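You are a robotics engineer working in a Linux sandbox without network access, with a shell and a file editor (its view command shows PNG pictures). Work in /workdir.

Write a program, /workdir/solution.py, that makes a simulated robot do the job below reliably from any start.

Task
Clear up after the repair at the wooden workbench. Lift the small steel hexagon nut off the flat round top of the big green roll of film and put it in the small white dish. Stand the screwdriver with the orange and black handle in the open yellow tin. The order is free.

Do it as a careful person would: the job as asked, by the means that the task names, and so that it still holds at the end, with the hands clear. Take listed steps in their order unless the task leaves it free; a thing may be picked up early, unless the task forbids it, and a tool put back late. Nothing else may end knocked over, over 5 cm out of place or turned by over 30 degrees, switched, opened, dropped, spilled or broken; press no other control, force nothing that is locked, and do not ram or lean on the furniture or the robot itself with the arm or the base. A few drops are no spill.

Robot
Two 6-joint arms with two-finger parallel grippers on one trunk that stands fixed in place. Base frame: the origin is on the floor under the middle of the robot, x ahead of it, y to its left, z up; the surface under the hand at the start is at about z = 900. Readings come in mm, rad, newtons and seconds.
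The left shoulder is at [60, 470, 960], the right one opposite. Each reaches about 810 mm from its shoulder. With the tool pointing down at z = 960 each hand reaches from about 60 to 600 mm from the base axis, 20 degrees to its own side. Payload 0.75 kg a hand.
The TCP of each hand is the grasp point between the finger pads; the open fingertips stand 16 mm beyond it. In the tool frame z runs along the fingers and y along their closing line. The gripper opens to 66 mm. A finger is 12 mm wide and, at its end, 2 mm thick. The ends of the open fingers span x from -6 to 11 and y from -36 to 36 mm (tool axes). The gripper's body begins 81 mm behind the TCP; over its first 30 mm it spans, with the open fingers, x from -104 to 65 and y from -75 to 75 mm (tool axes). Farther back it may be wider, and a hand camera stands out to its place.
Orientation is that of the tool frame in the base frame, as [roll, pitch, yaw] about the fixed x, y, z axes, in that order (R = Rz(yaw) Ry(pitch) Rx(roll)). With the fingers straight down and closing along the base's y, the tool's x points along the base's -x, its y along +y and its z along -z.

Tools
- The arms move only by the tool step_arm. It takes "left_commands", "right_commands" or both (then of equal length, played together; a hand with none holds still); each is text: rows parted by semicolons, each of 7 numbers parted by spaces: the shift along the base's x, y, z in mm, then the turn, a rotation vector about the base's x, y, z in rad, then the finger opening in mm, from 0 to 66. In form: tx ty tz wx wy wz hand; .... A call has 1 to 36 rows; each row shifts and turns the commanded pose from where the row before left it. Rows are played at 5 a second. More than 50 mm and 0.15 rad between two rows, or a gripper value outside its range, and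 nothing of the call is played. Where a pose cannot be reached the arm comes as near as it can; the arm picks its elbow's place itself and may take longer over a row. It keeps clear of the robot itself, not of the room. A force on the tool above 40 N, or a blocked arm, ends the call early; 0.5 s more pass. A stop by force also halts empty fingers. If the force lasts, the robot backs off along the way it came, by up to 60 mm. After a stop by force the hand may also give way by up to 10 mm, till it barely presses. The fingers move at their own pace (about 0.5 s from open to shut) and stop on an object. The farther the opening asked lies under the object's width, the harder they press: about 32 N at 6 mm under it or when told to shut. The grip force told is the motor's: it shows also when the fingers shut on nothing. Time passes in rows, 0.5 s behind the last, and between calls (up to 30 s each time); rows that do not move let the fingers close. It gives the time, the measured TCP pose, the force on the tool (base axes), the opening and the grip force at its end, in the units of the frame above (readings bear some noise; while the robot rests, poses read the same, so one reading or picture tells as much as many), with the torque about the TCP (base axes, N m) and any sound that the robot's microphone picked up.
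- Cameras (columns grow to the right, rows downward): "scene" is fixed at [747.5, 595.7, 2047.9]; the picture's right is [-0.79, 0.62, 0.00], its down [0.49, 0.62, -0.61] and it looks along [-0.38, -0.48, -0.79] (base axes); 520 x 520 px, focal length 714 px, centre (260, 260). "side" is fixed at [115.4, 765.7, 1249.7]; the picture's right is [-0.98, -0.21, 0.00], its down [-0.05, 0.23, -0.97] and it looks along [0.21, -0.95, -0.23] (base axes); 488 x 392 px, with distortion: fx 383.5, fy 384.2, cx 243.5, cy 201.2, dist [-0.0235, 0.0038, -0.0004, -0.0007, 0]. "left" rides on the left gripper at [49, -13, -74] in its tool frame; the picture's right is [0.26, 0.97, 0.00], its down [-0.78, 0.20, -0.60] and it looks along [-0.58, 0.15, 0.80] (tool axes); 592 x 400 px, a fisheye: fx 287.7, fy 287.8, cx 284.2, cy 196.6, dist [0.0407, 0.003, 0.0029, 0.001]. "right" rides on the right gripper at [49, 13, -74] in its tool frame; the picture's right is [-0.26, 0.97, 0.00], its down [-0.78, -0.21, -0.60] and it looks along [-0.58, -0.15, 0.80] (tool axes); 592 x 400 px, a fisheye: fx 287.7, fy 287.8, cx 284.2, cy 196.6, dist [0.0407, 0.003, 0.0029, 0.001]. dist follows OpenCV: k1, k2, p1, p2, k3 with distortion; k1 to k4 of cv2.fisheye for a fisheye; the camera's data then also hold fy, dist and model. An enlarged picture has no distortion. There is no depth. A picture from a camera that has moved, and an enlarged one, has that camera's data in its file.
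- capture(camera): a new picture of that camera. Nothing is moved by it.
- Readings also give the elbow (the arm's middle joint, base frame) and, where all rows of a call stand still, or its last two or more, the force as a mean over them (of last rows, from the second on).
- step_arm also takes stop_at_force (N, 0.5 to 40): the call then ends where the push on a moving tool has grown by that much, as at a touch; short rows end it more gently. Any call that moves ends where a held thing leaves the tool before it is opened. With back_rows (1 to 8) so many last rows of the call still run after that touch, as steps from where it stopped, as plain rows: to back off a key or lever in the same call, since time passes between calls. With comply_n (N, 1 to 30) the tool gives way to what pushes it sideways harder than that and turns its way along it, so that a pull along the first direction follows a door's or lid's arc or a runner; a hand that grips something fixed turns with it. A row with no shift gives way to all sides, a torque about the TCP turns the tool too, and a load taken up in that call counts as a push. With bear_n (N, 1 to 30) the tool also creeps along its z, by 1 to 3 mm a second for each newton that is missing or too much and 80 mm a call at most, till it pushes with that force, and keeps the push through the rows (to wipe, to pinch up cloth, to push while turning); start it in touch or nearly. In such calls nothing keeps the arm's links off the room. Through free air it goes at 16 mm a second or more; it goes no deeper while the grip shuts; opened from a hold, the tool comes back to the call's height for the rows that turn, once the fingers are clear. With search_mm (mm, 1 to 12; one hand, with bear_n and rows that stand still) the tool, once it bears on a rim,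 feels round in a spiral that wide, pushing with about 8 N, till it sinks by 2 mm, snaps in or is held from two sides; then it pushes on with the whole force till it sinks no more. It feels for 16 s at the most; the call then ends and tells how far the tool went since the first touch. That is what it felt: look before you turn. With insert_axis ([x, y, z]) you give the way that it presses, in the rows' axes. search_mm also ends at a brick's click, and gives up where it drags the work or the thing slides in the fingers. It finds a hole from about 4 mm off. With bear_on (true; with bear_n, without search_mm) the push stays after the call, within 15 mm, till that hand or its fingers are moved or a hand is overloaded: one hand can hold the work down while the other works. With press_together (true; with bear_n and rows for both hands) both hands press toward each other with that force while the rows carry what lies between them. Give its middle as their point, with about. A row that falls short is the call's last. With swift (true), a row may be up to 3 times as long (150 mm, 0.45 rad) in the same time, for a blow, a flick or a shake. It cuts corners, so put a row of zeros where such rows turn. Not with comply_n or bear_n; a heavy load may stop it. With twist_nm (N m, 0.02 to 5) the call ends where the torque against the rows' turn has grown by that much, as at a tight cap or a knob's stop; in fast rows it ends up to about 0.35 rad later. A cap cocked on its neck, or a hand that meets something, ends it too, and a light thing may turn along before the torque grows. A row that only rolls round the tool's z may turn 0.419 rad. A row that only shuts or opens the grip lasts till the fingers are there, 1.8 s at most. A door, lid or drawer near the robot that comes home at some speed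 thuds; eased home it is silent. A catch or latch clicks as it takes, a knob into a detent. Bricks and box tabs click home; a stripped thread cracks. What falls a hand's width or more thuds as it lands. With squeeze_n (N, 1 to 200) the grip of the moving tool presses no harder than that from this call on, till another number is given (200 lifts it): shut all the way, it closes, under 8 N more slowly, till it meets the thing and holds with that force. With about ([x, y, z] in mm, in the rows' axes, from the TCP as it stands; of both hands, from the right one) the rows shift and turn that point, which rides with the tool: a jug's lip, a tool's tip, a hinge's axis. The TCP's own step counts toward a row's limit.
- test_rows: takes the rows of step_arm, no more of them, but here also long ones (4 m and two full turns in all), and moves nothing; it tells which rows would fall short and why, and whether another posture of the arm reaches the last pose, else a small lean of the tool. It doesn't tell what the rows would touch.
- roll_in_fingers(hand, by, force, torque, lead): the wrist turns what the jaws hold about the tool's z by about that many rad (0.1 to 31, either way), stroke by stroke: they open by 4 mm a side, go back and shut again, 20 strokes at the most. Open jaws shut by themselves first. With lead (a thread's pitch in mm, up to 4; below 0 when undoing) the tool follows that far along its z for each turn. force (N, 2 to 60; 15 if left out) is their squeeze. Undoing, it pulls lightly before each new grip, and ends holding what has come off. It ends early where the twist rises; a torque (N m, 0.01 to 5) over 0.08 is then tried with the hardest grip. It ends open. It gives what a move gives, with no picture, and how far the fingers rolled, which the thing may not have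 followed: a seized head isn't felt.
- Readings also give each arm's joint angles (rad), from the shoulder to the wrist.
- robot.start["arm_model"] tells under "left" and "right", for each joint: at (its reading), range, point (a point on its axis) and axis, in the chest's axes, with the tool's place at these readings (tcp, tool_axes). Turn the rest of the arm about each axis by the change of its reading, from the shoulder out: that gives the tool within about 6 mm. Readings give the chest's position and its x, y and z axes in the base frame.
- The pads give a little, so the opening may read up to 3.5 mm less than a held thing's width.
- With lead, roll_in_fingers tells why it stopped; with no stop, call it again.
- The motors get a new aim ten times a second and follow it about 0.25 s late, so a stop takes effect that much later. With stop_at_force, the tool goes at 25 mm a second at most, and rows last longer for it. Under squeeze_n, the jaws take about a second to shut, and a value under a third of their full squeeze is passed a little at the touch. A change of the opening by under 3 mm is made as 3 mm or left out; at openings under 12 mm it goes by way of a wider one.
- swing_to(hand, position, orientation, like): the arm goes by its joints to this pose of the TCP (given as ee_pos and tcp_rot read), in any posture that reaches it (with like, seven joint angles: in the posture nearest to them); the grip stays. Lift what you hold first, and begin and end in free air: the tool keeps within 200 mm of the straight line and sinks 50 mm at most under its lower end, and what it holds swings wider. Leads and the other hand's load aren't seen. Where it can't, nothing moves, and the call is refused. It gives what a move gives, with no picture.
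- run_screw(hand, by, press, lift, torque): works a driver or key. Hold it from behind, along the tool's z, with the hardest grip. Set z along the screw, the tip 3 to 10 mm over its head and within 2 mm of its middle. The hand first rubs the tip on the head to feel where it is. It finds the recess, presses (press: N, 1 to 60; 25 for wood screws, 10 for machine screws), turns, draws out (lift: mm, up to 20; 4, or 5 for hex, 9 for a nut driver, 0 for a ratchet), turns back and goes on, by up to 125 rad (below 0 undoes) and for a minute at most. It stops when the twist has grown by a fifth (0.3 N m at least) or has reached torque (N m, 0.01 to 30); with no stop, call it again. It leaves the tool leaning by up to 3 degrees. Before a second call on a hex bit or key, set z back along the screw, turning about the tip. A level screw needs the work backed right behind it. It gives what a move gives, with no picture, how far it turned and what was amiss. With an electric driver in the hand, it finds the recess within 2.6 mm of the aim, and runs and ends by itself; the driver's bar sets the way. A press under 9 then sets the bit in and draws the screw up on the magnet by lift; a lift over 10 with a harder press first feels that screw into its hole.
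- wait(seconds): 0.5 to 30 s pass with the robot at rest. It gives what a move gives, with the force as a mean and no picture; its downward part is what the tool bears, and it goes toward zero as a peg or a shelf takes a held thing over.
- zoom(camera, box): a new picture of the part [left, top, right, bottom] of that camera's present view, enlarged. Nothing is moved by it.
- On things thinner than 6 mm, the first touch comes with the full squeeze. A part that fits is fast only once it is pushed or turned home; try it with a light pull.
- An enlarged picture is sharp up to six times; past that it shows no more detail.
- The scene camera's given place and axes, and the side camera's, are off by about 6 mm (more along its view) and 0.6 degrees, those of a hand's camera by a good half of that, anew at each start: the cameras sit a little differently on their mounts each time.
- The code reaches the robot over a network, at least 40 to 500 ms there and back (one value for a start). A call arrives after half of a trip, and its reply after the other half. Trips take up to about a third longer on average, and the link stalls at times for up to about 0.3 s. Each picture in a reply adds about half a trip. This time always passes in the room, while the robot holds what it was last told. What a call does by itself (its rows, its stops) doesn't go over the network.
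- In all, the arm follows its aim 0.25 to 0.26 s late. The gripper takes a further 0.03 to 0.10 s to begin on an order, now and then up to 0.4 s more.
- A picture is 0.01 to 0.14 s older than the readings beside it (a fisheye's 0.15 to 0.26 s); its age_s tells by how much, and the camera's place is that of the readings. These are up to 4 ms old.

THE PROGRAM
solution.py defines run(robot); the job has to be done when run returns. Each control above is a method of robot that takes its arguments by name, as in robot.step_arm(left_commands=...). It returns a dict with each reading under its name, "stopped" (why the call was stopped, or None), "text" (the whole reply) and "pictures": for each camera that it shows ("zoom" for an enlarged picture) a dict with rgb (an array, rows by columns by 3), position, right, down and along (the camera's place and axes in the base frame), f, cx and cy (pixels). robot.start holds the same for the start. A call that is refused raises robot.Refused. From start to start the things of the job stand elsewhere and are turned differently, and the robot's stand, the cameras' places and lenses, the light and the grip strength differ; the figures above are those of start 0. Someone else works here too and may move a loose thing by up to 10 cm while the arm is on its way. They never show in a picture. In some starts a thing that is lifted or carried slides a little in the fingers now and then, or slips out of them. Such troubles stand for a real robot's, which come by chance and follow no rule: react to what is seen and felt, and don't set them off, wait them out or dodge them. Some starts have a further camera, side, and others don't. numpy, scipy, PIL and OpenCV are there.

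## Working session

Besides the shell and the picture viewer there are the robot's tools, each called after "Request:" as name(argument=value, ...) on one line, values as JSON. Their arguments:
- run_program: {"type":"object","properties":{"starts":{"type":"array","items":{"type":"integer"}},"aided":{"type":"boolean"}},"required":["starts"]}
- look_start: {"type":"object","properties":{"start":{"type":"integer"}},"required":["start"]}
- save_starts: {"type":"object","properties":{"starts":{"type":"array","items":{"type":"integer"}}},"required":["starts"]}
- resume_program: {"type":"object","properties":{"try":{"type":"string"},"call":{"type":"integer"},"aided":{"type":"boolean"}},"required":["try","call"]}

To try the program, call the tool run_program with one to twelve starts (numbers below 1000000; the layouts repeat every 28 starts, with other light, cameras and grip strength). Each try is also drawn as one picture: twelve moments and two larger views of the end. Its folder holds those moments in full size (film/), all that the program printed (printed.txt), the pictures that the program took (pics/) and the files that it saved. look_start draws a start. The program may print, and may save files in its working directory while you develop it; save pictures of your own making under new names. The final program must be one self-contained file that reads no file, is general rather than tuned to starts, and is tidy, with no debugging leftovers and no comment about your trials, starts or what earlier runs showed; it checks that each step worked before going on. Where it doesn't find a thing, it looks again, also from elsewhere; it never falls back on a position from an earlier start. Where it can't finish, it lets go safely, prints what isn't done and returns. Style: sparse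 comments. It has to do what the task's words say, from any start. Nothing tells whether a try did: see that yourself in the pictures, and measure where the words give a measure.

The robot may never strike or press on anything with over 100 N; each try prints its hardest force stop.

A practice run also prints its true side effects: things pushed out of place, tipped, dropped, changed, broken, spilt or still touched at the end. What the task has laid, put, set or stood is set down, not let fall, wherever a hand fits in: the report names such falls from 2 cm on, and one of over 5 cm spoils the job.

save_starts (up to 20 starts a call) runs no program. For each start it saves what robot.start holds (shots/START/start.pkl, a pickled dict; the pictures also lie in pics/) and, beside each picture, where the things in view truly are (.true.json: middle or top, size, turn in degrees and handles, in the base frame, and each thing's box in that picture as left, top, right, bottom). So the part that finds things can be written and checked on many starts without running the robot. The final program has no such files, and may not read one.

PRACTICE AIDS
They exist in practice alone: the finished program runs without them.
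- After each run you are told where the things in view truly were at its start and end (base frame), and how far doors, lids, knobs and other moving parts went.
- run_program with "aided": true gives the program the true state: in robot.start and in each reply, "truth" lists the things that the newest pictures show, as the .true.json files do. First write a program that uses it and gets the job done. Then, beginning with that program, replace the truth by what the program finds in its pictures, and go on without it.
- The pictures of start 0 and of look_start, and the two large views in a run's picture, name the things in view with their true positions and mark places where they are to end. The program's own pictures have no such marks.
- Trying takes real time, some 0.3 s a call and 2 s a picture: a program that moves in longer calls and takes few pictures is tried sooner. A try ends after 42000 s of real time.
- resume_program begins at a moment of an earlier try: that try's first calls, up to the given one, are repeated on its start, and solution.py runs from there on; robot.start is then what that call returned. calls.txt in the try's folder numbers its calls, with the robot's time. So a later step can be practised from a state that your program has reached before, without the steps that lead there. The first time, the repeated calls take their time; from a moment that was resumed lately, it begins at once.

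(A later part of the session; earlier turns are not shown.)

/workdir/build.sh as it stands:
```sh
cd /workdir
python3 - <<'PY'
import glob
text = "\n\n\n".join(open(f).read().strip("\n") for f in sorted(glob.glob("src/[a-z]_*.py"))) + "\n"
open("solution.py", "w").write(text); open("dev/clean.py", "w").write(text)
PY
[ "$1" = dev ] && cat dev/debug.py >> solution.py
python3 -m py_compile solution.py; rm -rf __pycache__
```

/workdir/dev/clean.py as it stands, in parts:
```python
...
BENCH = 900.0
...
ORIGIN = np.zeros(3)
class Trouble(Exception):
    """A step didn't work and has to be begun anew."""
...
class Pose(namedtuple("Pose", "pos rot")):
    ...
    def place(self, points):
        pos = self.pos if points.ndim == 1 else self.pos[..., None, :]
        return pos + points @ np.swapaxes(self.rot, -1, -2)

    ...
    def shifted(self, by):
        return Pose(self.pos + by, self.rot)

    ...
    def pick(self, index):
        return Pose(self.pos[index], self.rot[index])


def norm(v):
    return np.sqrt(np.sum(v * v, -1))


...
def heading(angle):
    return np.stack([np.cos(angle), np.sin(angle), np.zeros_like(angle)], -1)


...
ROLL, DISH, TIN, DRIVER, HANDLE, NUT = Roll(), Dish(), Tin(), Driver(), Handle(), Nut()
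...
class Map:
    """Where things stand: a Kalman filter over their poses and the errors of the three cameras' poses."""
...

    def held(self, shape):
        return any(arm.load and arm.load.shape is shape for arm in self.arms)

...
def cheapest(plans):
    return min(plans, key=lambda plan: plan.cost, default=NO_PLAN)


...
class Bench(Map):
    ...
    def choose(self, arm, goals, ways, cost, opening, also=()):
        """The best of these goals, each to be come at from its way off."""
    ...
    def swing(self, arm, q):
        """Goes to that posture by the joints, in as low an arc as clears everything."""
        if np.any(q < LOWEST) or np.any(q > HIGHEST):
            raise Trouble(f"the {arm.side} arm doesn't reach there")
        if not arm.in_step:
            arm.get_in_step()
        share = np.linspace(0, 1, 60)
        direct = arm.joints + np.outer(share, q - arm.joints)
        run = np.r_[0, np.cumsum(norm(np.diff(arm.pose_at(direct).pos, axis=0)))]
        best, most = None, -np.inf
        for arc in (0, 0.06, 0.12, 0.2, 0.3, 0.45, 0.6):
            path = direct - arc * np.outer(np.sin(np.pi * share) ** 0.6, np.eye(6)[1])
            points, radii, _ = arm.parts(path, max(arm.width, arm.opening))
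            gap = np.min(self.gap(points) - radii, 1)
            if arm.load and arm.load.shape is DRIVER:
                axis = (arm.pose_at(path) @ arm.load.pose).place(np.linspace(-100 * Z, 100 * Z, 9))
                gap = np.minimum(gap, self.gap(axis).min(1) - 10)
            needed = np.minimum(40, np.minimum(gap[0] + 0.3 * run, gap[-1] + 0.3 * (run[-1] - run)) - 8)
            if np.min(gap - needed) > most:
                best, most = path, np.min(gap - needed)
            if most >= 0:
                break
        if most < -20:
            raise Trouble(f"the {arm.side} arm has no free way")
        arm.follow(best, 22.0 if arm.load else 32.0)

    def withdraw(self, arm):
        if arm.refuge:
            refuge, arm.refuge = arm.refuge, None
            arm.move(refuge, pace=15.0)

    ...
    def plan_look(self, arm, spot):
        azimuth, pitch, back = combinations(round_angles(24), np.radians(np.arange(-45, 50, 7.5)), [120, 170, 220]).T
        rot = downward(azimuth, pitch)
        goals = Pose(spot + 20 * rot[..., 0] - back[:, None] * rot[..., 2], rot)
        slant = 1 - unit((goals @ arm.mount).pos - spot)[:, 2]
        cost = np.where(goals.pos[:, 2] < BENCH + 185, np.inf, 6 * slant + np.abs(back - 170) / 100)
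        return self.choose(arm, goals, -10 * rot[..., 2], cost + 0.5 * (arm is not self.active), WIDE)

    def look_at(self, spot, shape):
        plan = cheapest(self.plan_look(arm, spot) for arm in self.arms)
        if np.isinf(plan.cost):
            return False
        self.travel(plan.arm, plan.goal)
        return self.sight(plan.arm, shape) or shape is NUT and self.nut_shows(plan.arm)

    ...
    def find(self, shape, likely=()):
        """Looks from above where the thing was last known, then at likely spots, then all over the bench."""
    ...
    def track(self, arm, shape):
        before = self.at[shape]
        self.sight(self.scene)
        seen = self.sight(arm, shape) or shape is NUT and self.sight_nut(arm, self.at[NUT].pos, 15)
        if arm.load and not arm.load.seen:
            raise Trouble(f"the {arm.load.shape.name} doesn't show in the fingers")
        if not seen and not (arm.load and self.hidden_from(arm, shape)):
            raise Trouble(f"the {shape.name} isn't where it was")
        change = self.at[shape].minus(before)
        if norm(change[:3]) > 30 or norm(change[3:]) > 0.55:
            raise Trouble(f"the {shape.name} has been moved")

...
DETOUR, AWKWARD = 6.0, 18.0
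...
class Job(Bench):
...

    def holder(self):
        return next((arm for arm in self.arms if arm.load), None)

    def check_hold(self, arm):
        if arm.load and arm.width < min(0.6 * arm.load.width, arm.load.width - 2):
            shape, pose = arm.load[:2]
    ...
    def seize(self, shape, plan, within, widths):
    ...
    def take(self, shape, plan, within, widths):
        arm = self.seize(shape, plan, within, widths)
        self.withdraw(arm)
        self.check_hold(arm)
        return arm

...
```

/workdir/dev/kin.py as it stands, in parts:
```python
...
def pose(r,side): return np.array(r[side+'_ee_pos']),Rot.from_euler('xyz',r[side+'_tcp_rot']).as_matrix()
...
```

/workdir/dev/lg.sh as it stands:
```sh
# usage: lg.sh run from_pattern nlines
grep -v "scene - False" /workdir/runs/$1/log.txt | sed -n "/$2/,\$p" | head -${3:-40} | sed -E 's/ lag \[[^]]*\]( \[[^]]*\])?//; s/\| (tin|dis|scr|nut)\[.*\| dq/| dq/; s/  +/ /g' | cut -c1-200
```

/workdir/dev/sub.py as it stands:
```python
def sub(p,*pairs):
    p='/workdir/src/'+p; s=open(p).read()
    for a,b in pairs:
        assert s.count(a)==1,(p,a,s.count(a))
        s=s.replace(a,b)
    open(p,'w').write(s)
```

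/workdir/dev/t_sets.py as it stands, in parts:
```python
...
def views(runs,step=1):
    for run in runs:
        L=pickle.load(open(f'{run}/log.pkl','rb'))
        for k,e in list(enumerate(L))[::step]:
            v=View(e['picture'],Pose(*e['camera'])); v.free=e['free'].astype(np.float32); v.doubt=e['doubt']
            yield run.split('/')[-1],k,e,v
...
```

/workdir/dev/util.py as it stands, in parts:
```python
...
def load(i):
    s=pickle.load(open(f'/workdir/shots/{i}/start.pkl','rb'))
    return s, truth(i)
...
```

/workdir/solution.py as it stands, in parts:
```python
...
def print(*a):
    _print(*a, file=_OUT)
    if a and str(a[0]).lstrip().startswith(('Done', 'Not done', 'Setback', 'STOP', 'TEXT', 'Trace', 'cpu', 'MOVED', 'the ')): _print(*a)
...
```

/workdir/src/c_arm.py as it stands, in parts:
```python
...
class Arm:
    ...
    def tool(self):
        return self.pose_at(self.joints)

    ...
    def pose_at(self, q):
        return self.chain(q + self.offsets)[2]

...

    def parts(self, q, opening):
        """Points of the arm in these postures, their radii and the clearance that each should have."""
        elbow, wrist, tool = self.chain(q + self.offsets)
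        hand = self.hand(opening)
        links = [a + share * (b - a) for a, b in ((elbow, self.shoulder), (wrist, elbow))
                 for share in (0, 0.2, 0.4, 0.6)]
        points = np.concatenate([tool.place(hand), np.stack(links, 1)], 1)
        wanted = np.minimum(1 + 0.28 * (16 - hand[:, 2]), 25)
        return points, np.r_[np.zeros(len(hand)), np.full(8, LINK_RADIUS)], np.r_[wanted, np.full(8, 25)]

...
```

Request:
run_program(starts=[112,113,114,115,116,117,118,119,120,121,122,123])

```text
start 112: the program ran to its end; ended at 142 s after 95 calls; force stops 0; side effects: none; picture: runs/027_start112/film.png
truly, at the start (base frame, mm): nut middle [452.0, 230.0, 1034.0], turned -90.0 degrees; oven dish top [271.0, 257.0, 904.0], turned 19.0 degrees; cross screwdriver middle [442.0, 27.0, 915.0], turned 166.0 degrees; tea tin middle [522.0, -147.0, 952.0], turned 51.0 degrees; drying dish middle [271.0, 257.0, 915.0], turned 19.0 degrees; scrubbing brush middle [367.0, -650.0, 942.0], turned 0.0 degrees; rubber mallet middle [417.0, -400.0, 929.0], turned 0.0 degrees; film roll middle [517.0, 230.0, 965.0], turned -90.0 degrees; hex key middle [417.0, -250.0, 902.0], turned -70.0 degrees; seal jaw middle [617.0, -370.0, 920.0], turned -96.0 degrees; pull wheel middle [650.0, -540.0, 930.0], turned -96.0 degrees
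truly, at the end (base frame, mm): nut middle [273.0, 257.0, 908.0], turned -135.0 degrees; oven dish top [271.0, 257.0, 904.0], turned 19.0 degrees; cross screwdriver middle [536.0, -155.0, 994.0], turned 149.0 degrees; tea tin middle [524.0, -148.0, 952.0], turned 50.0 degrees; scrubbing brush middle [367.0, -650.0, 942.0], turned 0.0 degrees; rubber mallet middle [417.0, -400.0, 929.0], turned 0.0 degrees; drying dish middle [271.0, 257.0, 915.0], turned 19.0 degrees; hex key middle [417.0, -250.0, 902.0], turned -70.0 degrees; film roll middle [517.0, 230.0, 965.0], turned -90.0 degrees; seal jaw middle [617.0, -370.0, 920.0], turned -96.0 degrees; pull wheel middle [650.0, -540.0, 930.0], turned -96.0 degrees
     MOVED nut [ 454.8  229.4 1030. ] -> [ 453.3  229.9 1030. ]
Setback: the nut has been moved
Done: the nut is in the dish
Done: the screwdriver stands in the tin
cpu 7 clock 141.5

start 113: the program ran to its end; ended at 149 s after 95 calls; force stops 0; side effects: none; picture: runs/027_start113/film.png
truly, at the start (base frame, mm): nut middle [485.0, 143.0, 1034.0], turned -90.0 degrees; oven dish top [305.0, 165.0, 904.0], turned 139.0 degrees; cross screwdriver middle [397.0, -33.0, 915.0], turned 173.0 degrees; tea tin middle [497.0, -211.0, 952.0], turned -66.0 degrees; hex key middle [450.0, -337.0, 902.0], turned -70.0 degrees; scrubbing brush middle [367.0, -700.0, 942.0], turned 0.0 degrees; rubber mallet middle [450.0, -487.0, 929.0], turned 0.0 degrees; drying dish middle [305.0, 165.0, 915.0], turned 139.0 degrees; seal jaw middle [650.0, -457.0, 920.0], turned -96.0 degrees; pull wheel middle [650.0, -590.0, 930.0], turned -96.0 degrees
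truly, at the end (base frame, mm): nut middle [308.0, 168.0, 908.0], turned -105.0 degrees; oven dish top [305.0, 165.0, 904.0], turned 139.0 degrees; cross screwdriver middle [509.0, -218.0, 994.0], turned 150.0 degrees; tea tin middle [497.0, -211.0, 952.0], turned -66.0 degrees; hex key middle [450.0, -337.0, 902.0], turned -70.0 degrees; scrubbing brush middle [367.0, -700.0, 942.0], turned 0.0 degrees; rubber mallet middle [450.0, -487.0, 929.0], turned 0.0 degrees; drying dish middle [305.0, 165.0, 915.0], turned 139.0 degrees; seal jaw middle [650.0, -457.0, 920.0], turned -96.0 degrees; pull wheel middle [650.0, -590.0, 930.0], turned -96.0 degrees
Setback: the nut isn't where it was
Done: the nut is in the dish
Done: the screwdriver stands in the tin
cpu 6 clock 148.4

start 114: the program ran to its end; ended at 139 s after 108 calls; force stops 0; side effects: none; picture: runs/027_start114/film.png
truly, at the start (base frame, mm): nut middle [485.0, 137.0, 1034.0], turned -90.0 degrees; oven dish top [272.0, 263.0, 904.0], turned 174.0 degrees; cross screwdriver middle [402.0, -16.0, 915.0], turned -5.0 degrees; tea tin middle [342.0, -154.0, 952.0], turned 174.0 degrees; hex key middle [450.0, -343.0, 902.0], turned -70.0 degrees; scrubbing brush middle [367.0, -700.0, 942.0], turned 0.0 degrees; rubber mallet middle [450.0, -493.0, 929.0], turned 0.0 degrees; seal jaw middle [650.0, -463.0, 920.0], turned -96.0 degrees; pull wheel middle [650.0, -590.0, 930.0], turned -96.0 degrees
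truly, at the end (base frame, mm): nut middle [272.0, 266.0, 908.0], turned -46.0 degrees; oven dish top [272.0, 263.0, 904.0], turned 174.0 degrees; cross screwdriver middle [338.0, -144.0, 994.0], turned -58.0 degrees; tea tin middle [344.0, -156.0, 952.0], turned 174.0 degrees; hex key middle [450.0, -343.0, 902.0], turned -70.0 degrees; drying dish middle [272.0, 263.0, 915.0], turned 174.0 degrees; scrubbing brush middle [367.0, -700.0, 942.0], turned 0.0 degrees; rubber mallet middle [450.0, -493.0, 929.0], turned 0.0 degrees; seal jaw middle [650.0, -463.0, 920.0], turned -96.0 degrees; pull wheel middle [650.0, -590.0, 930.0], turned -96.0 degrees
Setback: the nut isn't where it was
Done: the nut is in the dish
Done: the screwdriver stands in the tin
cpu 7 clock 139.1

start 115: the program ran to its end; ended at 145 s after 96 calls; force stops 0; side effects: none; picture: runs/027_start115/film.png
truly, at the start (base frame, mm): nut middle [433.0, 180.0, 1034.0], turned -90.0 degrees; oven dish top [289.0, 183.0, 904.0], turned -111.0 degrees; cross screwdriver middle [304.0, -26.0, 915.0], turned -75.0 degrees; tea tin middle [532.0, -89.0, 952.0], turned 11.0 degrees; drying dish middle [289.0, 183.0, 915.0], turned -111.0 degrees; rubber mallet middle [398.0, -450.0, 929.0], turned 0.0 degrees; film roll middle [498.0, 180.0, 965.0], turned -90.0 degrees; hex key middle [398.0, -300.0, 902.0], turned -70.0 degrees; scrubbing brush middle [367.0, -700.0, 942.0], turned 0.0 degrees; seal jaw middle [598.0, -420.0, 920.0], turned -96.0 degrees; pull wheel middle [650.0, -590.0, 930.0], turned -96.0 degrees
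truly, at the end (base frame, mm): nut middle [287.0, 183.0, 908.0], turned -73.0 degrees; oven dish top [289.0, 183.0, 904.0], turned -111.0 degrees; cross screwdriver middle [537.0, -74.0, 994.0], turned -121.0 degrees; tea tin middle [533.0, -87.0, 952.0], turned 10.0 degrees; rubber mallet middle [398.0, -450.0, 929.0], turned 0.0 degrees; hex key middle [398.0, -300.0, 902.0], turned -70.0 degrees; scrubbing brush middle [367.0, -700.0, 942.0], turned 0.0 degrees; seal jaw middle [598.0, -420.0, 920.0], turned -96.0 degrees; drying dish middle [289.0, 183.0, 915.0], turned -111.0 degrees; film roll middle [498.0, 180.0, 965.0], turned -90.0 degrees; pull wheel middle [650.0, -590.0, 930.0], turned -96.0 degrees
Setback: the nut isn't where it was
Done: the nut is in the dish
Done: the screwdriver stands in the tin
cpu 6 clock 145.2

start 116: the program ran to its end; ended at 163 s after 118 calls; force stops 0; side effects: none; picture: runs/027_start116/film.png
truly, at the start (base frame, mm): nut middle [535.0, 119.0, 1034.0], turned -90.0 degrees; oven dish top [379.0, 127.0, 904.0], turned 106.0 degrees; cross screwdriver middle [376.0, -101.0, 915.0], turned -96.0 degrees; tea tin middle [588.0, -99.0, 952.0], turned -15.0 degrees; hex key middle [500.0, -361.0, 902.0], turned -70.0 degrees; scrubbing brush middle [417.0, -700.0, 942.0], turned 0.0 degrees; rubber mallet middle [500.0, -511.0, 929.0], turned 0.0 degrees
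truly, at the end (base frame, mm): nut middle [376.0, 131.0, 908.0], turned -75.0 degrees; oven dish top [379.0, 127.0, 904.0], turned 106.0 degrees; cross screwdriver middle [592.0, -116.0, 992.0], turned 88.0 degrees; tea tin middle [588.0, -99.0, 952.0], turned -15.0 degrees; hex key middle [500.0, -361.0, 902.0], turned -70.0 degrees; scrubbing brush middle [417.0, -700.0, 942.0], turned 0.0 degrees; rubber mallet middle [500.0, -511.0, 929.0], turned 0.0 degrees; drying dish middle [379.0, 127.0, 915.0], turned 106.0 degrees
Setback: the nut isn't where it was
Done: the nut is in the dish
   STOP stopped in row 6 (right hand): the held thing left the tool; the commanded pose is now the measured one | ['left_contact_force: [1.9, 0.4, 3.1]', 'left_grip_force: 0.0', 'right_contact_force: [-6.1, -6.4, -1.6]', 'right_grip_force: 25.4']
Setback: the right arm was stopped: stopped in row 6 (right hand): the held thing left the tool; the commanded pose is now the measured one
Done: the screwdriver stands in the tin
cpu 9 clock 162.7

start 117: the program ran to its end; ended at 114 s after 78 calls; force stops 0; side effects: none; picture: runs/027_start117/film.png
truly, at the start (base frame, mm): nut middle [535.0, 169.0, 1034.0], turned -90.0 degrees; oven dish top [336.0, 42.0, 904.0], turned 136.0 degrees; cross screwdriver middle [563.0, -88.0, 915.0], turned 0.0 degrees; tea tin middle [547.0, -183.0, 952.0], turned -132.0 degrees; drying dish middle [336.0, 42.0, 915.0], turned 136.0 degrees; film roll middle [600.0, 169.0, 965.0], turned -90.0 degrees; hex key middle [500.0, -311.0, 902.0], turned -70.0 degrees
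truly, at the end (base frame, mm): nut middle [335.0, 43.0, 908.0], turned -102.0 degrees; oven dish top [336.0, 42.0, 904.0], turned 136.0 degrees; cross screwdriver middle [549.0, -203.0, 990.0], turned 93.0 degrees; tea tin middle [547.0, -183.0, 952.0], turned -132.0 degrees; hex key middle [500.0, -311.0, 902.0], turned -70.0 degrees; rubber mallet middle [500.0, -461.0, 929.0], turned 0.0 degrees; scrubbing brush middle [416.0, -750.0, 942.0], turned 0.0 degrees
Done: the nut is in the dish
Done: the screwdriver stands in the tin
cpu 5 clock 114.0

start 118: the program ran to its end; ended at 118 s after 76 calls; force stops 0; side effects: none; picture: runs/027_start118/film.png
truly, at the start (base frame, mm): nut middle [535.0, 174.0, 1034.0], turned -90.0 degrees; oven dish top [344.0, 151.0, 904.0], turned 47.0 degrees; cross screwdriver middle [598.0, -21.0, 915.0], turned 27.0 degrees; tea tin middle [392.0, -176.0, 952.0], turned -12.0 degrees; drying dish middle [344.0, 151.0, 915.0], turned 47.0 degrees; hex key middle [500.0, -306.0, 902.0], turned -70.0 degrees
truly, at the end (base frame, mm): nut middle [344.0, 152.0, 908.0], turned -89.0 degrees; oven dish top [344.0, 151.0, 904.0], turned 47.0 degrees; cross screwdriver middle [390.0, -161.0, 994.0], turned -92.0 degrees; tea tin middle [392.0, -175.0, 952.0], turned -11.0 degrees; scrubbing brush middle [416.0, -650.0, 942.0], turned 0.0 degrees; hex key middle [500.0, -306.0, 902.0], turned -70.0 degrees; rubber mallet middle [500.0, -456.0, 929.0], turned 0.0 degrees; drying dish middle [344.0, 151.0, 915.0], turned 47.0 degrees
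Done: the nut is in the dish
Done: the screwdriver stands in the tin
cpu 5 clock 117.7

start 119: the program ran to its end; ended at 131 s after 103 calls; force stops 0; side effects: none; picture: runs/027_start119/film.png
truly, at the start (base frame, mm): nut middle [485.0, 232.0, 1034.0], turned -90.0 degrees; oven dish top [298.0, 268.0, 904.0], turned 154.0 degrees; cross screwdriver middle [588.0, 53.0, 915.0], turned -8.0 degrees; tea tin middle [354.0, -121.0, 952.0], turned -118.0 degrees; scrubbing brush middle [367.0, -600.0, 942.0], turned 0.0 degrees; drying dish middle [298.0, 268.0, 915.0], turned 154.0 degrees; film roll middle [550.0, 232.0, 965.0], turned -90.0 degrees; rubber mallet middle [450.0, -398.0, 929.0], turned 0.0 degrees; hex key middle [450.0, -248.0, 902.0], turned -70.0 degrees; pull wheel middle [650.0, -490.0, 930.0], turned -96.0 degrees; seal jaw middle [650.0, -368.0, 920.0], turned -96.0 degrees
truly, at the end (base frame, mm): nut middle [299.0, 269.0, 908.0], turned 166.0 degrees; oven dish top [298.0, 268.0, 904.0], turned 154.0 degrees; cross screwdriver middle [352.0, -101.0, 990.0], turned -91.0 degrees; tea tin middle [354.0, -120.0, 952.0], turned -119.0 degrees; scrubbing brush middle [367.0, -600.0, 942.0], turned 0.0 degrees; drying dish middle [298.0, 268.0, 915.0], turned 154.0 degrees; rubber mallet middle [450.0, -398.0, 929.0], turned 0.0 degrees; hex key middle [450.0, -248.0, 902.0], turned -70.0 degrees; film roll middle [550.0, 232.0, 965.0], turned -90.0 degrees; pull wheel middle [650.0, -490.0, 930.0], turned -96.0 degrees; seal jaw middle [650.0, -368.0, 920.0], turned -96.0 degrees
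Setback: the nut isn't where it was
Done: the nut is in the dish
Done: the screwdriver stands in the tin
cpu 8 clock 130.6

start 120: the program ran to its end; ended at 255 s after 188 calls; force stops 0; side effects: none; picture: runs/027_start120/film.png
truly, at the start (base frame, mm): nut middle [594.0, 130.0, 1034.0], turned -90.0 degrees; oven dish top [499.0, 167.0, 904.0], turned 167.0 degrees; cross screwdriver middle [665.0, -94.0, 915.0], turned -99.0 degrees; tea tin middle [548.0, -187.0, 952.0], turned 74.0 degrees; hex key middle [559.0, -350.0, 902.0], turned -70.0 degrees; scrubbing brush middle [517.0, -750.0, 942.0], turned 0.0 degrees; rubber mallet middle [559.0, -500.0, 929.0], turned 0.0 degrees; drying dish middle [499.0, 167.0, 915.0], turned 167.0 degrees
truly, at the end (base frame, mm): nut middle [500.0, 167.0, 908.0], turned -9.0 degrees; oven dish top [499.0, 167.0, 904.0], turned 167.0 degrees; cross screwdriver middle [561.0, -180.0, 993.0], turned -118.0 degrees; tea tin middle [547.0, -189.0, 952.0], turned 80.0 degrees; hex key middle [559.0, -350.0, 902.0], turned -70.0 degrees; scrubbing brush middle [517.0, -750.0, 942.0], turned 0.0 degrees; rubber mallet middle [559.0, -500.0, 929.0], turned 0.0 degrees; drying dish middle [499.0, 167.0, 915.0], turned 167.0 degrees
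Setback: the nut isn't where it was
Done: the nut is in the dish
Done: the screwdriver stands in the tin
cpu 17 clock 255.3

start 121: the program ran to its end; ended at 96 s after 75 calls; force stops 0; side effects: none; picture: runs/027_start121/film.png
truly, at the start (base frame, mm): nut middle [535.0, 123.0, 1034.0], turned -90.0 degrees; oven dish top [330.0, 167.0, 904.0], turned 39.0 degrees; cross screwdriver middle [413.0, -61.0, 915.0], turned 77.0 degrees; tea tin middle [593.0, -93.0, 952.0], turned 142.0 degrees; hex key middle [500.0, -357.0, 902.0], turned -70.0 degrees; scrubbing brush middle [417.0, -700.0, 942.0], turned 0.0 degrees; rubber mallet middle [500.0, -507.0, 929.0], turned 0.0 degrees; drying dish middle [330.0, 167.0, 915.0], turned 39.0 degrees
truly, at the end (base frame, mm): nut middle [332.0, 172.0, 908.0], turned -120.0 degrees; oven dish top [330.0, 167.0, 904.0], turned 39.0 degrees; cross screwdriver middle [574.0, -104.0, 990.0], turned 33.0 degrees; tea tin middle [592.0, -94.0, 952.0], turned 141.0 degrees; hex key middle [500.0, -357.0, 902.0], turned -70.0 degrees; scrubbing brush middle [417.0, -700.0, 942.0], turned 0.0 degrees; rubber mallet middle [500.0, -507.0, 929.0], turned 0.0 degrees; drying dish middle [330.0, 167.0, 915.0], turned 39.0 degrees
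Done: the nut is in the dish
Done: the screwdriver stands in the tin
cpu 5 clock 95.5

start 122: the program ran to its end; ended at 163 s after 110 calls; force stops 0; side effects: none; picture: runs/027_start122/film.png
truly, at the start (base frame, mm): nut middle [535.0, 80.0, 1034.0], turned -90.0 degrees; oven dish top [440.0, 53.0, 904.0], turned 94.0 degrees; cross screwdriver middle [358.0, -77.0, 915.0], turned 168.0 degrees; tea tin middle [436.0, -208.0, 952.0], turned -136.0 degrees; drying dish middle [440.0, 53.0, 915.0], turned 94.0 degrees
truly, at the end (base frame, mm): nut middle [442.0, 52.0, 908.0], turned -1.0 degrees; oven dish top [440.0, 53.0, 904.0], turned 94.0 degrees; cross screwdriver middle [447.0, -212.0, 994.0], turned 154.0 degrees; tea tin middle [435.0, -207.0, 952.0], turned -137.0 degrees; hex key middle [500.0, -400.0, 902.0], turned -70.0 degrees; scrubbing brush middle [417.0, -750.0, 942.0], turned 0.0 degrees; rubber mallet middle [500.0, -550.0, 929.0], turned 0.0 degrees
   STOP stopped in row 7 (left hand): the held thing left the tool; the commanded pose is now the measured one | ['left_contact_force: [2.9, -0.6, 1.4]', 'left_grip_force: 21.6', 'right_contact_force: [1.1, -1.3, -0.2]', 'right_grip_force: 0.1']
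Setback: the left arm was stopped: stopped in row 7 (left hand): the held thing left the tool; the commanded pose is now the measured one
Done: the nut is in the dish
Done: the screwdriver stands in the tin
cpu 7 clock 163.1

start 123: the program ran to its end; ended at 165 s after 122 calls; force stops 0; side effects: none; picture: runs/027_start123/film.png
truly, at the start (base frame, mm): nut middle [535.0, 205.0, 1034.0], turned -90.0 degrees; oven dish top [413.0, 60.0, 904.0], turned -65.0 degrees; cross screwdriver middle [550.0, -50.0, 915.0], turned 178.0 degrees; tea tin middle [577.0, -193.0, 952.0], turned 87.0 degrees; drying dish middle [413.0, 60.0, 915.0], turned -65.0 degrees; hex key middle [500.0, -275.0, 902.0], turned -70.0 degrees; film roll middle [600.0, 205.0, 965.0], turned -90.0 degrees
truly, at the end (base frame, mm): nut middle [413.0, 62.0, 908.0], turned 149.0 degrees; oven dish top [413.0, 60.0, 904.0], turned -65.0 degrees; cross screwdriver middle [589.0, -191.0, 994.0], turned -179.0 degrees; tea tin middle [576.0, -193.0, 952.0], turned 88.0 degrees; scrubbing brush middle [417.0, -700.0, 942.0], turned 0.0 degrees; hex key middle [500.0, -275.0, 902.0], turned -70.0 degrees; rubber mallet middle [500.0, -425.0, 929.0], turned 0.0 degrees
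truly, parts that move: spares chest pull wheel drawer slides from 0 (shut) to 337 (open) mm: 0 at the start, 0 to 0 on the way, 0 at the end
Setback: the nut isn't where it was
Done: the nut is in the dish
Done: the screwdriver stands in the tin
cpu 8 clock 165.3
```

```bash
cd /workdir; sh dev/lg.sh 027_start122 "take nut" 32 | cut -c1-130 | grep -v "swing\|scene"; echo; sh dev/lg.sh 027_start112 "take nut" 22 | cut -c1-130 | grep -v "swing\|scene"
```

```text
take nut left cost 1.6 z [ 19. -54. -82.] x [ 26. -78. 57.] rel [ 3.3 9.7 15.9]
[20.1] grip 40 -> 40.0
[22.0] #5 left nut False | film 0.97/0.62 tin 0.92/0.28 dish 0.79/0.71 scre 0.89/1.00 | fil[601. 78.] tin[ 438. -211.] scr[362. -7
 match_nut reach 15: 0.72 [ 535.9 78. 1030. ]
 nut fit 1.00/1.00 at [ 535.5 78.3 1030. ] err tcp [ 520.2 132.6 1110.5]
[24.8] move by [ 8.2 -31.3 -44.9] x1 left [ 0.1 1.2 -0.2] w 40.0
[24.8] #7 left nut False | film 0.94/0.43 tin 0.93/0.16 dish 0.53/0.63 scre 0.87/1.00 | fil[601. 79.] tin[ 438. -210.] scr[362. -7
 match_nut reach 15: 0.66 [ 534.9 79.6 1030. ]
 nut fit 0.97/1.00 at [ 535.1 79.4 1030. ] err tcp [ 528.5 102.7 1065.2]
[27.0] move by [ 4.9 -13.2 -19.2] x1 left [-0.2 0.1 1.1] w 40.0
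[27.0] #9 left nut False | film 0.90/0.41 tin 1.00/0.09 dish 0.71/0.44 scre 0.87/1.00 | fil[601. 80.] tin[ 438. -209.] scr[362. -7
 match_nut reach 15: 0.74 [ 534.8 79.7 1030. ]
 nut fit 1.00/1.00 at [ 534.9 79.9 1030.1] err tcp [ 533.5 90.1 1046.9]
[29.2] grip 0 -> 15.4
 STOP stopped in row 7 (left hand): the held thing left the tool; the commanded pose is now the measured one | ['left_contact_forc
Setback: the left arm was stopped: stopped in row 7 (left hand): the held thing left the tool; the commanded pose is now the measu
[33.2] grip 66 -> 65.6
[36.3] #11 left dish True | fing 0.83/1.00 film 1.00/0.26 scre 0.89/0.59 dish 1.00/1.00 | fil[601. 80.] tin[ 438. -209.] scr[361. 
 match_nut reach 30: 0.27 [423.3 28.2 904. ]
[38.8] #13 left nut False | fing 0.67/1.00 film 0.88/0.36 dish 0.98/1.00 scre 0.87/0.87 | fil[601. 80.] tin[ 438. -208.] scr[361. 
 match_nut reach 96: 0.81 [ 530.1 110.9 1030. ]
 nut fit 1.00/1.00 at [ 530.7 110.6 1030. ] err tcp [ 483.5 172. 1113. ]
take nut left cost 1.3 z [ 16. -47. -87.] x [ 28. -82. 50.] rel [ 3. 9. 16.6]
[40.8] grip 40 -> 39.6
[42.5] #15 left nut False | film 0.86/0.50 dish 0.98/1.00 scre 0.89/1.00 | fil[601. 81.] tin[ 438. -208.] scr[361. -76.] dis[440. 
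 match_nut reach 15: 0.69 [ 529.7 110.9 1030. ]

take nut left cost 0.4 z [ 0. -26. -97.] x [ 0. -97. 26.] rel [ 3.3 5.8 17.8]
[18.6] grip 40 -> 40.0
[21.0] #7 left nut False | film 0.82/0.63 dish 0.53/0.87 | dq [ 0.8 -1. 1.2 -1.6 -1.4 1.1] tcp [ 458. 256.9 1128.9]
 match_nut reach 15: 0.61 [ 454.7 229.2 1030. ]
 nut fit 1.00/1.00 at [ 455.1 229.2 1030. ] err tcp [ 458.3 256.8 1128.8]
[23.9] move by [ -3.2 -14.8 -57.8] x1 left [-0.7 -0.4 -4.2] w 40.0
[23.9] #9 left nut False | film 0.67/0.40 dish 0.35/0.57 | dq [ 0.9 -0.7 0.9 -1.7 -1.1 1.1] tcp [ 454.6 241.6 1067.5]
 match_nut reach 15: 0.58 [ 453.3 229.9 1030. ]
 MOVED nut [ 454.8 229.4 1030. ] -> [ 453.3 229.9 1030. ]
 nut fit 1.00/1.00 at [ 453.6 229.7 1030. ] err tcp [ 454.5 241.4 1067.3]
Setback: the nut has been moved
[26.6] move by [ 0.5 15.1 57.8] x1 left [-3.3 -1.7 2.1] w 40.0
[28.4] grip 66 -> 66.0
[31.6] #11 left dish True | fing 0.57/1.00 film 0.96/0.18 dish 0.98/1.00 | dq [ 0.8 -0.8 0.9 -1.7 -1. 1.1] tcp [ 285.5 277. 1105.2
 match_nut reach 30: 0.30 [252.8 233.2 904. ]
[36.0] #13 left nut False | fing 0.69/1.00 film 0.96/0.71 dish 0.90/0.75 scre 0.76/0.33 | dq [ 1. -0.9 0.8 -1.6 -0.7 1. ] tcp [ 42
 match_nut reach 96: 0.69 [ 453.3 229.5 1030. ]
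```

```bash
cd /workdir && cp -r src old/src_ctx6c && cd dev && python3 - <<'EOF'
from sub import sub
sub('c_arm.py',
('''    def parts(self, q, opening):
''','''    def carried(self):
        """Points along a held screwdriver, else just the TCP, in the tool frame."""
        if self.load and self.load.shape is DRIVER:
            return self.load.pose.place(np.linspace(-100 * Z, 100 * Z, 9))
        return ORIGIN[None]

    def parts(self, q, opening):
'''))
sub('d_map.py',
('''    def held(self, shape):
''','''    def holder(self):
        return next((arm for arm in self.arms if arm.load), None)

    def held(self, shape):
'''))
sub('e_bench.py',
('''            gap = np.min(self.gap(points) - radii, 1)
            if arm.load and arm.load.shape is DRIVER:
                axis = (arm.pose_at(path) @ arm.load.pose).place(np.linspace(-100 * Z, 100 * Z, 9))
                gap = np.minimum(gap, self.gap(axis).min(1) - 10)
''','''            carried = arm.pose_at(path).place(arm.carried())
            gap = np.minimum(np.min(self.gap(points) - radii, 1), self.gap(carried).min(1) - 10)
'''),
('''        cost = np.where(goals.pos[:, 2] < BENCH + 185, np.inf, 6 * slant + np.abs(back - 170) / 100)
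''','''        low = goals.place(arm.carried())[..., 2].min(1) < BENCH + 185
        cost = np.where(low, np.inf, 6 * slant + np.abs(back - 170) / 100)
'''),
("        plan = cheapest(self.plan_look(arm, spot) for arm in self.arms)","        plan = cheapest(self.plan_look(arm, spot) for arm in self.arms if self.holder() in (arm, None))"),
('''            raise Trouble(f"the {shape.name} isn't where it was")
''','''            if arm.load:
                self.find(shape)
            raise Trouble(f"the {shape.name} isn't where it was")
'''))
sub('f_job.py',
('''    def holder(self):
        return next((arm for arm in self.arms if arm.load), None)

''',''),
('''        arm = self.seize(shape, plan, within, widths)
        self.withdraw(arm)
''','''        """Grips the thing and lifts it, straight up if the arm has room for that."""
        arm, up = self.seize(shape, plan, within, widths), norm(plan.way) * Z
        if self.choose(arm, arm.tool.shifted(0.1 * up).pick(None), 0.9 * up[None], 0, arm.width).cost < AWKWARD / 2:
            arm.refuge = arm.tool.shifted(up)
        self.withdraw(arm)
'''))
EOF
cat > hook_dest.py <<'EOF'

# ==== test: after the first lift of each thing, falsify the map's place of its destination; scene camera blind to it
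_take2 = Job.take
def take(self, shape, *a):
    arm = _take2(self, shape, *a); dest = DISH if shape is NUT else TIN
    if dest not in _S:
        rng = np.random.default_rng(int(self.at[dest].pos[0] * 1000))
        for _ in range(200):
            by = rng.uniform(70, 100) * heading(np.array(rng.uniform(0, 6.3))); p = self.at[dest].pos + by
            if 290 < p[0] < 600 and self.gap(p + 15 * Z, dest) > 60: break
        _S[dest] = 1; self.at[dest] = self.at[dest].shifted(by); print('the map is falsified:', dest.name, by)
    return arm
Job.take = take
_locate = Map.locate
def locate(self, view, shape, wanted):
    return None if shape in _S and view is self.views.get(self.scene) else _locate(self, view, shape, wanted)
Map.locate = locate
EOF
cd .. && sh build.sh dev && cat dev/hook_dest.py >> solution.py; awk 'length>120{print FILENAME": "FNR": "length}' dev/clean.py
```

```text
(no output)
```

Request:
run_program(starts=[0,2,6,9,12,14], aided=true)

```text
start 0: the program ran to its end; ended at 156 s after 91 calls; force stops 0; side effects: none; picture: runs/028_start0/film.png
truly, at the start (base frame, mm): nut middle [452.0, 230.0, 1034.0], turned -90.0 degrees; oven dish top [271.0, 257.0, 904.0], turned 19.0 degrees; cross screwdriver middle [442.0, 27.0, 915.0], turned 166.0 degrees; tea tin middle [522.0, -147.0, 952.0], turned 51.0 degrees; scrubbing brush middle [367.0, -650.0, 942.0], turned 0.0 degrees; drying dish middle [271.0, 257.0, 915.0], turned 19.0 degrees; rubber mallet middle [417.0, -400.0, 929.0], turned 0.0 degrees; hex key middle [417.0, -250.0, 902.0], turned -70.0 degrees; film roll middle [517.0, 230.0, 965.0], turned -90.0 degrees; seal jaw middle [617.0, -370.0, 920.0], turned -96.0 degrees; pull wheel middle [650.0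, -540.0, 930.0], turned -96.0 degrees
truly, at the end (base frame, mm): nut middle [272.0, 255.0, 908.0], turned -105.0 degrees; oven dish top [271.0, 257.0, 904.0], turned 19.0 degrees; cross screwdriver middle [536.0, -147.0, 994.0], turned 179.0 degrees; tea tin middle [523.0, -147.0, 952.0], turned 51.0 degrees; scrubbing brush middle [367.0, -650.0, 942.0], turned 0.0 degrees; rubber mallet middle [417.0, -400.0, 929.0], turned 0.0 degrees; drying dish middle [271.0, 257.0, 915.0], turned 19.0 degrees; hex key middle [417.0, -250.0, 902.0], turned -70.0 degrees; film roll middle [517.0, 230.0, 965.0], turned -90.0 degrees; seal jaw middle [617.0, -370.0, 920.0], turned -96.0 degrees; pull wheel middle [650.0, -540.0, 930.0], turned -96.0 degrees
the map is falsified: dish [31.6 77.3  0. ]
     MOVED dish [303.7 333.  900. ] -> [251. 269. 900.]
Setback: the dish has been moved
Done: the nut is in the dish
the map is falsified: tin [ 69.5 -40.    0. ]
     MOVED tin [ 589.7 -190.7  900. ] -> [ 524. -144.  900.]
Setback: the tin isn't where it was
Done: the screwdriver stands in the tin
cpu 7 clock 156.2

start 2: the program ran to its end; ended at 128 s after 106 calls; force stops 0; side effects: none; picture: runs/028_start2/film.png
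truly, at the start (base frame, mm): nut middle [485.0, 137.0, 1034.0], turned -90.0 degrees; oven dish top [272.0, 263.0, 904.0], turned 174.0 degrees; cross screwdriver middle [402.0, -16.0, 915.0], turned -5.0 degrees; tea tin middle [342.0, -154.0, 952.0], turned 174.0 degrees; drying dish middle [272.0, 263.0, 915.0], turned 174.0 degrees; hex key middle [450.0, -343.0, 902.0], turned -70.0 degrees; scrubbing brush middle [367.0, -700.0, 942.0], turned 0.0 degrees; rubber mallet middle [450.0, -493.0, 929.0], turned 0.0 degrees; film roll middle [550.0, 137.0, 965.0], turned -90.0 degrees; seal jaw middle [650.0, -463.0, 920.0], turned -96.0 degrees; pull wheel middle [650.0, -590.0, 930.0], turned -96.0 degrees
truly, at the end (base frame, mm): nut middle [271.0, 264.0, 908.0], turned 107.0 degrees; oven dish top [272.0, 263.0, 904.0], turned 174.0 degrees; cross screwdriver middle [344.0, -140.0, 994.0], turned -91.0 degrees; tea tin middle [342.0, -153.0, 952.0], turned 173.0 degrees; hex key middle [450.0, -343.0, 902.0], turned -70.0 degrees; drying dish middle [272.0, 263.0, 915.0], turned 174.0 degrees; scrubbing brush middle [367.0, -700.0, 942.0], turned 0.0 degrees; rubber mallet middle [450.0, -493.0, 929.0], turned 0.0 degrees; seal jaw middle [650.0, -463.0, 920.0], turned -96.0 degrees; pull wheel middle [650.0, -590.0, 930.0], turned -96.0 degrees
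Setback: the nut isn't where it was
the map is falsified: dish [-72.1  21.1   0. ]
     MOVED dish [200.4 281.9 900. ] -> [279. 276. 900.]
Setback: the dish isn't where it was
Done: the nut is in the dish
the map is falsified: tin [73.4 40.2  0. ]
     MOVED tin [ 415.8 -112.9  900. ] -> [ 342. -137.  900.]
Setback: the tin has been moved
Done: the screwdriver stands in the tin
cpu 8 clock 128.4

start 6: the program ran to its end; ended at 157 s after 95 calls; force stops 0; side effects: none; picture: runs/028_start6/film.png
truly, at the start (base frame, mm): nut middle [535.0, 174.0, 1034.0], turned -90.0 degrees; oven dish top [344.0, 151.0, 904.0], turned 47.0 degrees; cross screwdriver middle [598.0, -21.0, 915.0], turned 27.0 degrees; tea tin middle [392.0, -176.0, 952.0], turned -11.0 degrees; scrubbing brush middle [417.0, -650.0, 942.0], turned 0.0 degrees; hex key middle [500.0, -306.0, 902.0], turned -70.0 degrees; rubber mallet middle [500.0, -456.0, 929.0], turned 0.0 degrees
truly, at the end (base frame, mm): nut middle [344.0, 154.0, 908.0], turned -104.0 degrees; oven dish top [344.0, 151.0, 904.0], turned 47.0 degrees; cross screwdriver middle [430.0, -91.0, 915.0], turned -29.0 degrees; tea tin middle [392.0, -176.0, 952.0], turned -11.0 degrees; scrubbing brush middle [417.0, -650.0, 942.0], turned 0.0 degrees; hex key middle [500.0, -306.0, 902.0], turned -70.0 degrees; rubber mallet middle [500.0, -456.0, 929.0], turned 0.0 degrees; drying dish middle [344.0, 151.0, 915.0], turned 47.0 degrees
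the map is falsified: dish [-80.   56.7   0. ]
     MOVED dish [264.3 202.6 900. ] -> [349. 150. 900.]
Setback: the dish has been moved
Done: the nut is in the dish
the map is falsified: tin [ 55.6 -69.8   0. ]
Setback: the tin isn't to be seen
Setback: the tin isn't to be seen
Setback: the tin isn't to be seen
Not done: the screwdriver stands in the tin
cpu 6 clock 156.6

start 9: the program ran to its end; ended at 140 s after 102 calls; force stops 0; side effects: none; picture: runs/028_start9/film.png
truly, at the start (base frame, mm): nut middle [535.0, 123.0, 1034.0], turned -90.0 degrees; oven dish top [330.0, 167.0, 904.0], turned 39.0 degrees; cross screwdriver middle [413.0, -61.0, 915.0], turned 77.0 degrees; tea tin middle [593.0, -93.0, 952.0], turned 142.0 degrees; drying dish middle [330.0, 167.0, 915.0], turned 39.0 degrees; hex key middle [500.0, -357.0, 902.0], turned -70.0 degrees; scrubbing brush middle [417.0, -700.0, 942.0], turned 0.0 degrees; rubber mallet middle [500.0, -507.0, 929.0], turned 0.0 degrees; film roll middle [600.0, 123.0, 965.0], turned -90.0 degrees
truly, at the end (base frame, mm): nut middle [330.0, 161.0, 908.0], turned -91.0 degrees; oven dish top [330.0, 167.0, 904.0], turned 39.0 degrees; cross screwdriver middle [572.0, -95.0, 990.0], turned 0.0 degrees; tea tin middle [592.0, -93.0, 952.0], turned 142.0 degrees; hex key middle [500.0, -357.0, 902.0], turned -70.0 degrees; scrubbing brush middle [417.0, -700.0, 942.0], turned 0.0 degrees; rubber mallet middle [500.0, -507.0, 929.0], turned 0.0 degrees; drying dish middle [330.0, 167.0, 915.0], turned 39.0 degrees
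the map is falsified: dish [-48.5 -83.4   0. ]
     MOVED dish [286.5  85.5 900. ] -> [342. 157. 900.]
Setback: the dish isn't where it was
Done: the nut is in the dish
the map is falsified: tin [79.4 -9.3  0. ]
     MOVED tin [ 676.  -101.5  900. ] -> [601. -81. 900.]
Setback: the tin isn't where it was
Done: the screwdriver stands in the tin
cpu 8 clock 139.7

start 12: the program ran to its end; ended at 185 s after 110 calls; force stops 0; side effects: none; picture: runs/028_start12/film.png
truly, at the start (base frame, mm): nut middle [433.0, 180.0, 1034.0], turned -90.0 degrees; oven dish top [294.0, 160.0, 904.0], turned -103.0 degrees; cross screwdriver middle [312.0, -9.0, 915.0], turned -101.0 degrees; tea tin middle [501.0, -229.0, 952.0], turned 103.0 degrees; drying dish middle [294.0, 160.0, 915.0], turned -103.0 degrees; rubber mallet middle [398.0, -450.0, 929.0], turned 0.0 degrees; hex key middle [398.0, -300.0, 902.0], turned -70.0 degrees; scrubbing brush middle [367.0, -700.0, 942.0], turned 0.0 degrees; film roll middle [498.0, 180.0, 965.0], turned -90.0 degrees; seal jaw middle [598.0, -420.0, 920.0], turned -96.0 degrees; pull wheel middle [650.0, -590.0, 930.0], turned -96.0 degrees
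truly, at the end (base frame, mm): nut middle [295.0, 159.0, 908.0], turned -105.0 degrees; oven dish top [294.0, 160.0, 904.0], turned -103.0 degrees; cross screwdriver middle [503.0, -215.0, 994.0], turned -93.0 degrees; tea tin middle [501.0, -228.0, 952.0], turned 103.0 degrees; rubber mallet middle [398.0, -450.0, 929.0], turned 0.0 degrees; hex key middle [398.0, -300.0, 902.0], turned -70.0 degrees; scrubbing brush middle [367.0, -700.0, 942.0], turned 0.0 degrees; seal jaw middle [598.0, -420.0, 920.0], turned -96.0 degrees; drying dish middle [294.0, 160.0, 915.0], turned -103.0 degrees; film roll middle [498.0, 180.0, 965.0], turned -90.0 degrees; pull wheel middle [650.0, -590.0, 930.0], turned -96.0 degrees
the map is falsified: dish [-76.5  21.2   0. ]
     MOVED dish [221.3 181.3 900. ] -> [286. 157. 900.]
Setback: the dish has been moved
Done: the nut is in the dish
the map is falsified: tin [ -0.8 -83.5   0. ]
Setback: the tin isn't to be seen
     MOVED tin [ 501.8 -314.2  900. ] -> [ 503. -235.  900.]
Setback: the tin isn't where it was
Done: the screwdriver stands in the tin
cpu 11 clock 184.5

start 14: the program ran to its end; ended at 120 s after 96 calls; force stops 0; side effects: none; picture: runs/028_start14/film.png
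truly, at the start (base frame, mm): nut middle [462.0, 130.0, 1034.0], turned -90.0 degrees; oven dish top [329.0, 172.0, 904.0], turned 80.0 degrees; cross screwdriver middle [310.0, -81.0, 915.0], turned 86.0 degrees; tea tin middle [404.0, -162.0, 952.0], turned 138.0 degrees; hex key middle [427.0, -350.0, 902.0], turned -70.0 degrees; rubber mallet middle [427.0, -500.0, 929.0], turned 0.0 degrees; scrubbing brush middle [417.0, -750.0, 942.0], turned 0.0 degrees; seal jaw middle [627.0, -470.0, 920.0], turned -96.0 degrees
truly, at the end (base frame, mm): nut middle [329.0, 173.0, 908.0], turned -75.0 degrees; oven dish top [329.0, 172.0, 904.0], turned 80.0 degrees; cross screwdriver middle [414.0, -171.0, 994.0], turned 143.0 degrees; tea tin middle [404.0, -162.0, 952.0], turned 138.0 degrees; hex key middle [427.0, -350.0, 902.0], turned -70.0 degrees; rubber mallet middle [427.0, -500.0, 929.0], turned 0.0 degrees; scrubbing brush middle [417.0, -750.0, 942.0], turned 0.0 degrees; drying dish middle [329.0, 172.0, 915.0], turned 80.0 degrees; seal jaw middle [627.0, -470.0, 920.0], turned -96.0 degrees
the map is falsified: dish [-34.9 -89.4   0. ]
     MOVED dish [293.   82.8 900. ] -> [328. 192. 900.]
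Setback: the dish isn't where it was
Done: the nut is in the dish
the map is falsified: tin [-94.2 -10.4   0. ]
     MOVED tin [ 307.9 -169.8  900. ] -> [ 402.9 -159.8  900. ]
Done: the screwdriver stands in the tin
cpu 8 clock 119.6
```

```bash
cd /workdir
sh dev/lg.sh 028_start6 "falsified: tin" 26 | cut -c1-120; cd dev; python3 - <<'EOF'
import pickle
L=pickle.load(open('/workdir/runs/028_start6/log.pkl','rb'))
print([k for k,e in enumerate(L) if e['side']!='scene' and e['load'] and e['load'][0]=='screwdriver'])
EOF
```

```text
the map is falsified: tin [ 55.6 -69.8 0. ]
[104.7] #30 right - False | scre 0.73/0.84 film 0.94/0.11 | dq [-0.6 -0.1 -0.3 0.9 0.7 0.4] tcp [ 516.3 -75.2 1005.8]
 load s [ -6.6 -0.3 -60.4] axis [-90. -1. 44.] err [-0.3 -2.7 -0.5]
[111.3] swing right to [ 20. 11. 59. 39. 88. 118.] left [ 0.4 -0.6 5.7] w 32.7
[111.3] #32 right tin False | scre 0.59/0.84 film 1.00/0.06 tin 0.88/0.20 | dq [-0.6 -0.1 -0.3 0.9 0.7 0.4] tcp [ 449. -
 load s [ -7.1 -0.2 -60.6] axis [-89. -1. 45.] err [-1.1 1.4 1.1]
[111.3] #33 scene tin False | film 0.96/1.00 | tin[ 56.9 -73.9] dis[-2.1 -3.7] nut[-2.1 -2.7]
[115.9] swing right to [ 18. 2. 60. 15. 100. 142.] left [ 0.7 1.6 -0.2] w 32.7
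[115.9] #34 right tin False | scre 0.91/0.83 dish 1.00/0.33 tin 0.23/1.00 | dq [-0.7 -0.1 -0.4 1. 0.3 0.6] tcp [ 417.9 -
 load s [ -7. -0. -60.6] axis [-89. -1. 45.] err [0.4 0.6 0.8]
Setback: the tin isn't to be seen
[115.9] #35 right - False | scre 0.91/0.83 dish 1.00/0.33 | dq [-0.6 -0.1 -0.4 1. 0.3 0.7] tcp [ 417.9 -304.7 1216.6]
 load s [ -7. -0. -60.6] axis [-89. -1. 45.] err [0.3 1.6 0.7]
[120.0] swing right to [ 24. 5. 67. 23. 71. 144.] left [ 2.2 -0.9 0.2] w 32.7
[120.0] #37 right tin False | scre 0.60/0.83 film 0.89/0.12 dish 1.00/1.00 tin 0.47/0.18 | dq [-0.5 -0.2 -0.1 1. 0.3 0.9
 load s [ -7. 0. -60.6] axis [-89. -1. 45.] err [0.1 2. 2. ]
[120.0] #38 scene tin False | film 0.96/1.00 | tin[ 56.4 -73.7] dis[-2. -4.1] nut[-2. -3.]
[124.7] swing right to [ 18. 2. 60. 14. 101. 141.] left [-3.2 2.7 0.9] w 32.7
[124.7] #39 right tin False | scre 0.91/0.83 dish 0.88/0.30 tin 0.38/0.42 | dq [-0.5 -0.2 -0.1 0.9 0.2 1.1] tcp [ 412.6 
 load s [ -7. 0.1 -60.6] axis [-89. -1. 45.] err [-0.9 2.1 0.2]
Setback: the tin isn't to be seen
[124.7] #40 right - False | scre 0.90/0.83 dish 0.88/0.30 | dq [-0.5 -0.2 -0.1 0.9 0.2 1.1] tcp [ 412.7 -304. 1217. ]
 load s [ -6.9 0.1 -60.5] axis [-89. -1. 45.] err [-0.9 2.1 0.3]
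[128.8] swing right to [ 24. 5. 67. 24. 72. 142.] left [ 2. -2.3 3.9] w 32.7
[128.8] #42 right tin False | scre 0.62/0.83 film 0.94/0.10 dish 1.00/1.00 tin 0.68/0.23 | dq [-0.4 -0.2 0.1 0.9 0.3 1.2
 load s [ -6.8 0.2 -60.6] axis [-89. -1. 45.] err [-0.9 2.1 0.3]
[30, 32, 34, 35, 37, 39, 40, 42, 44, 46, 47]
```

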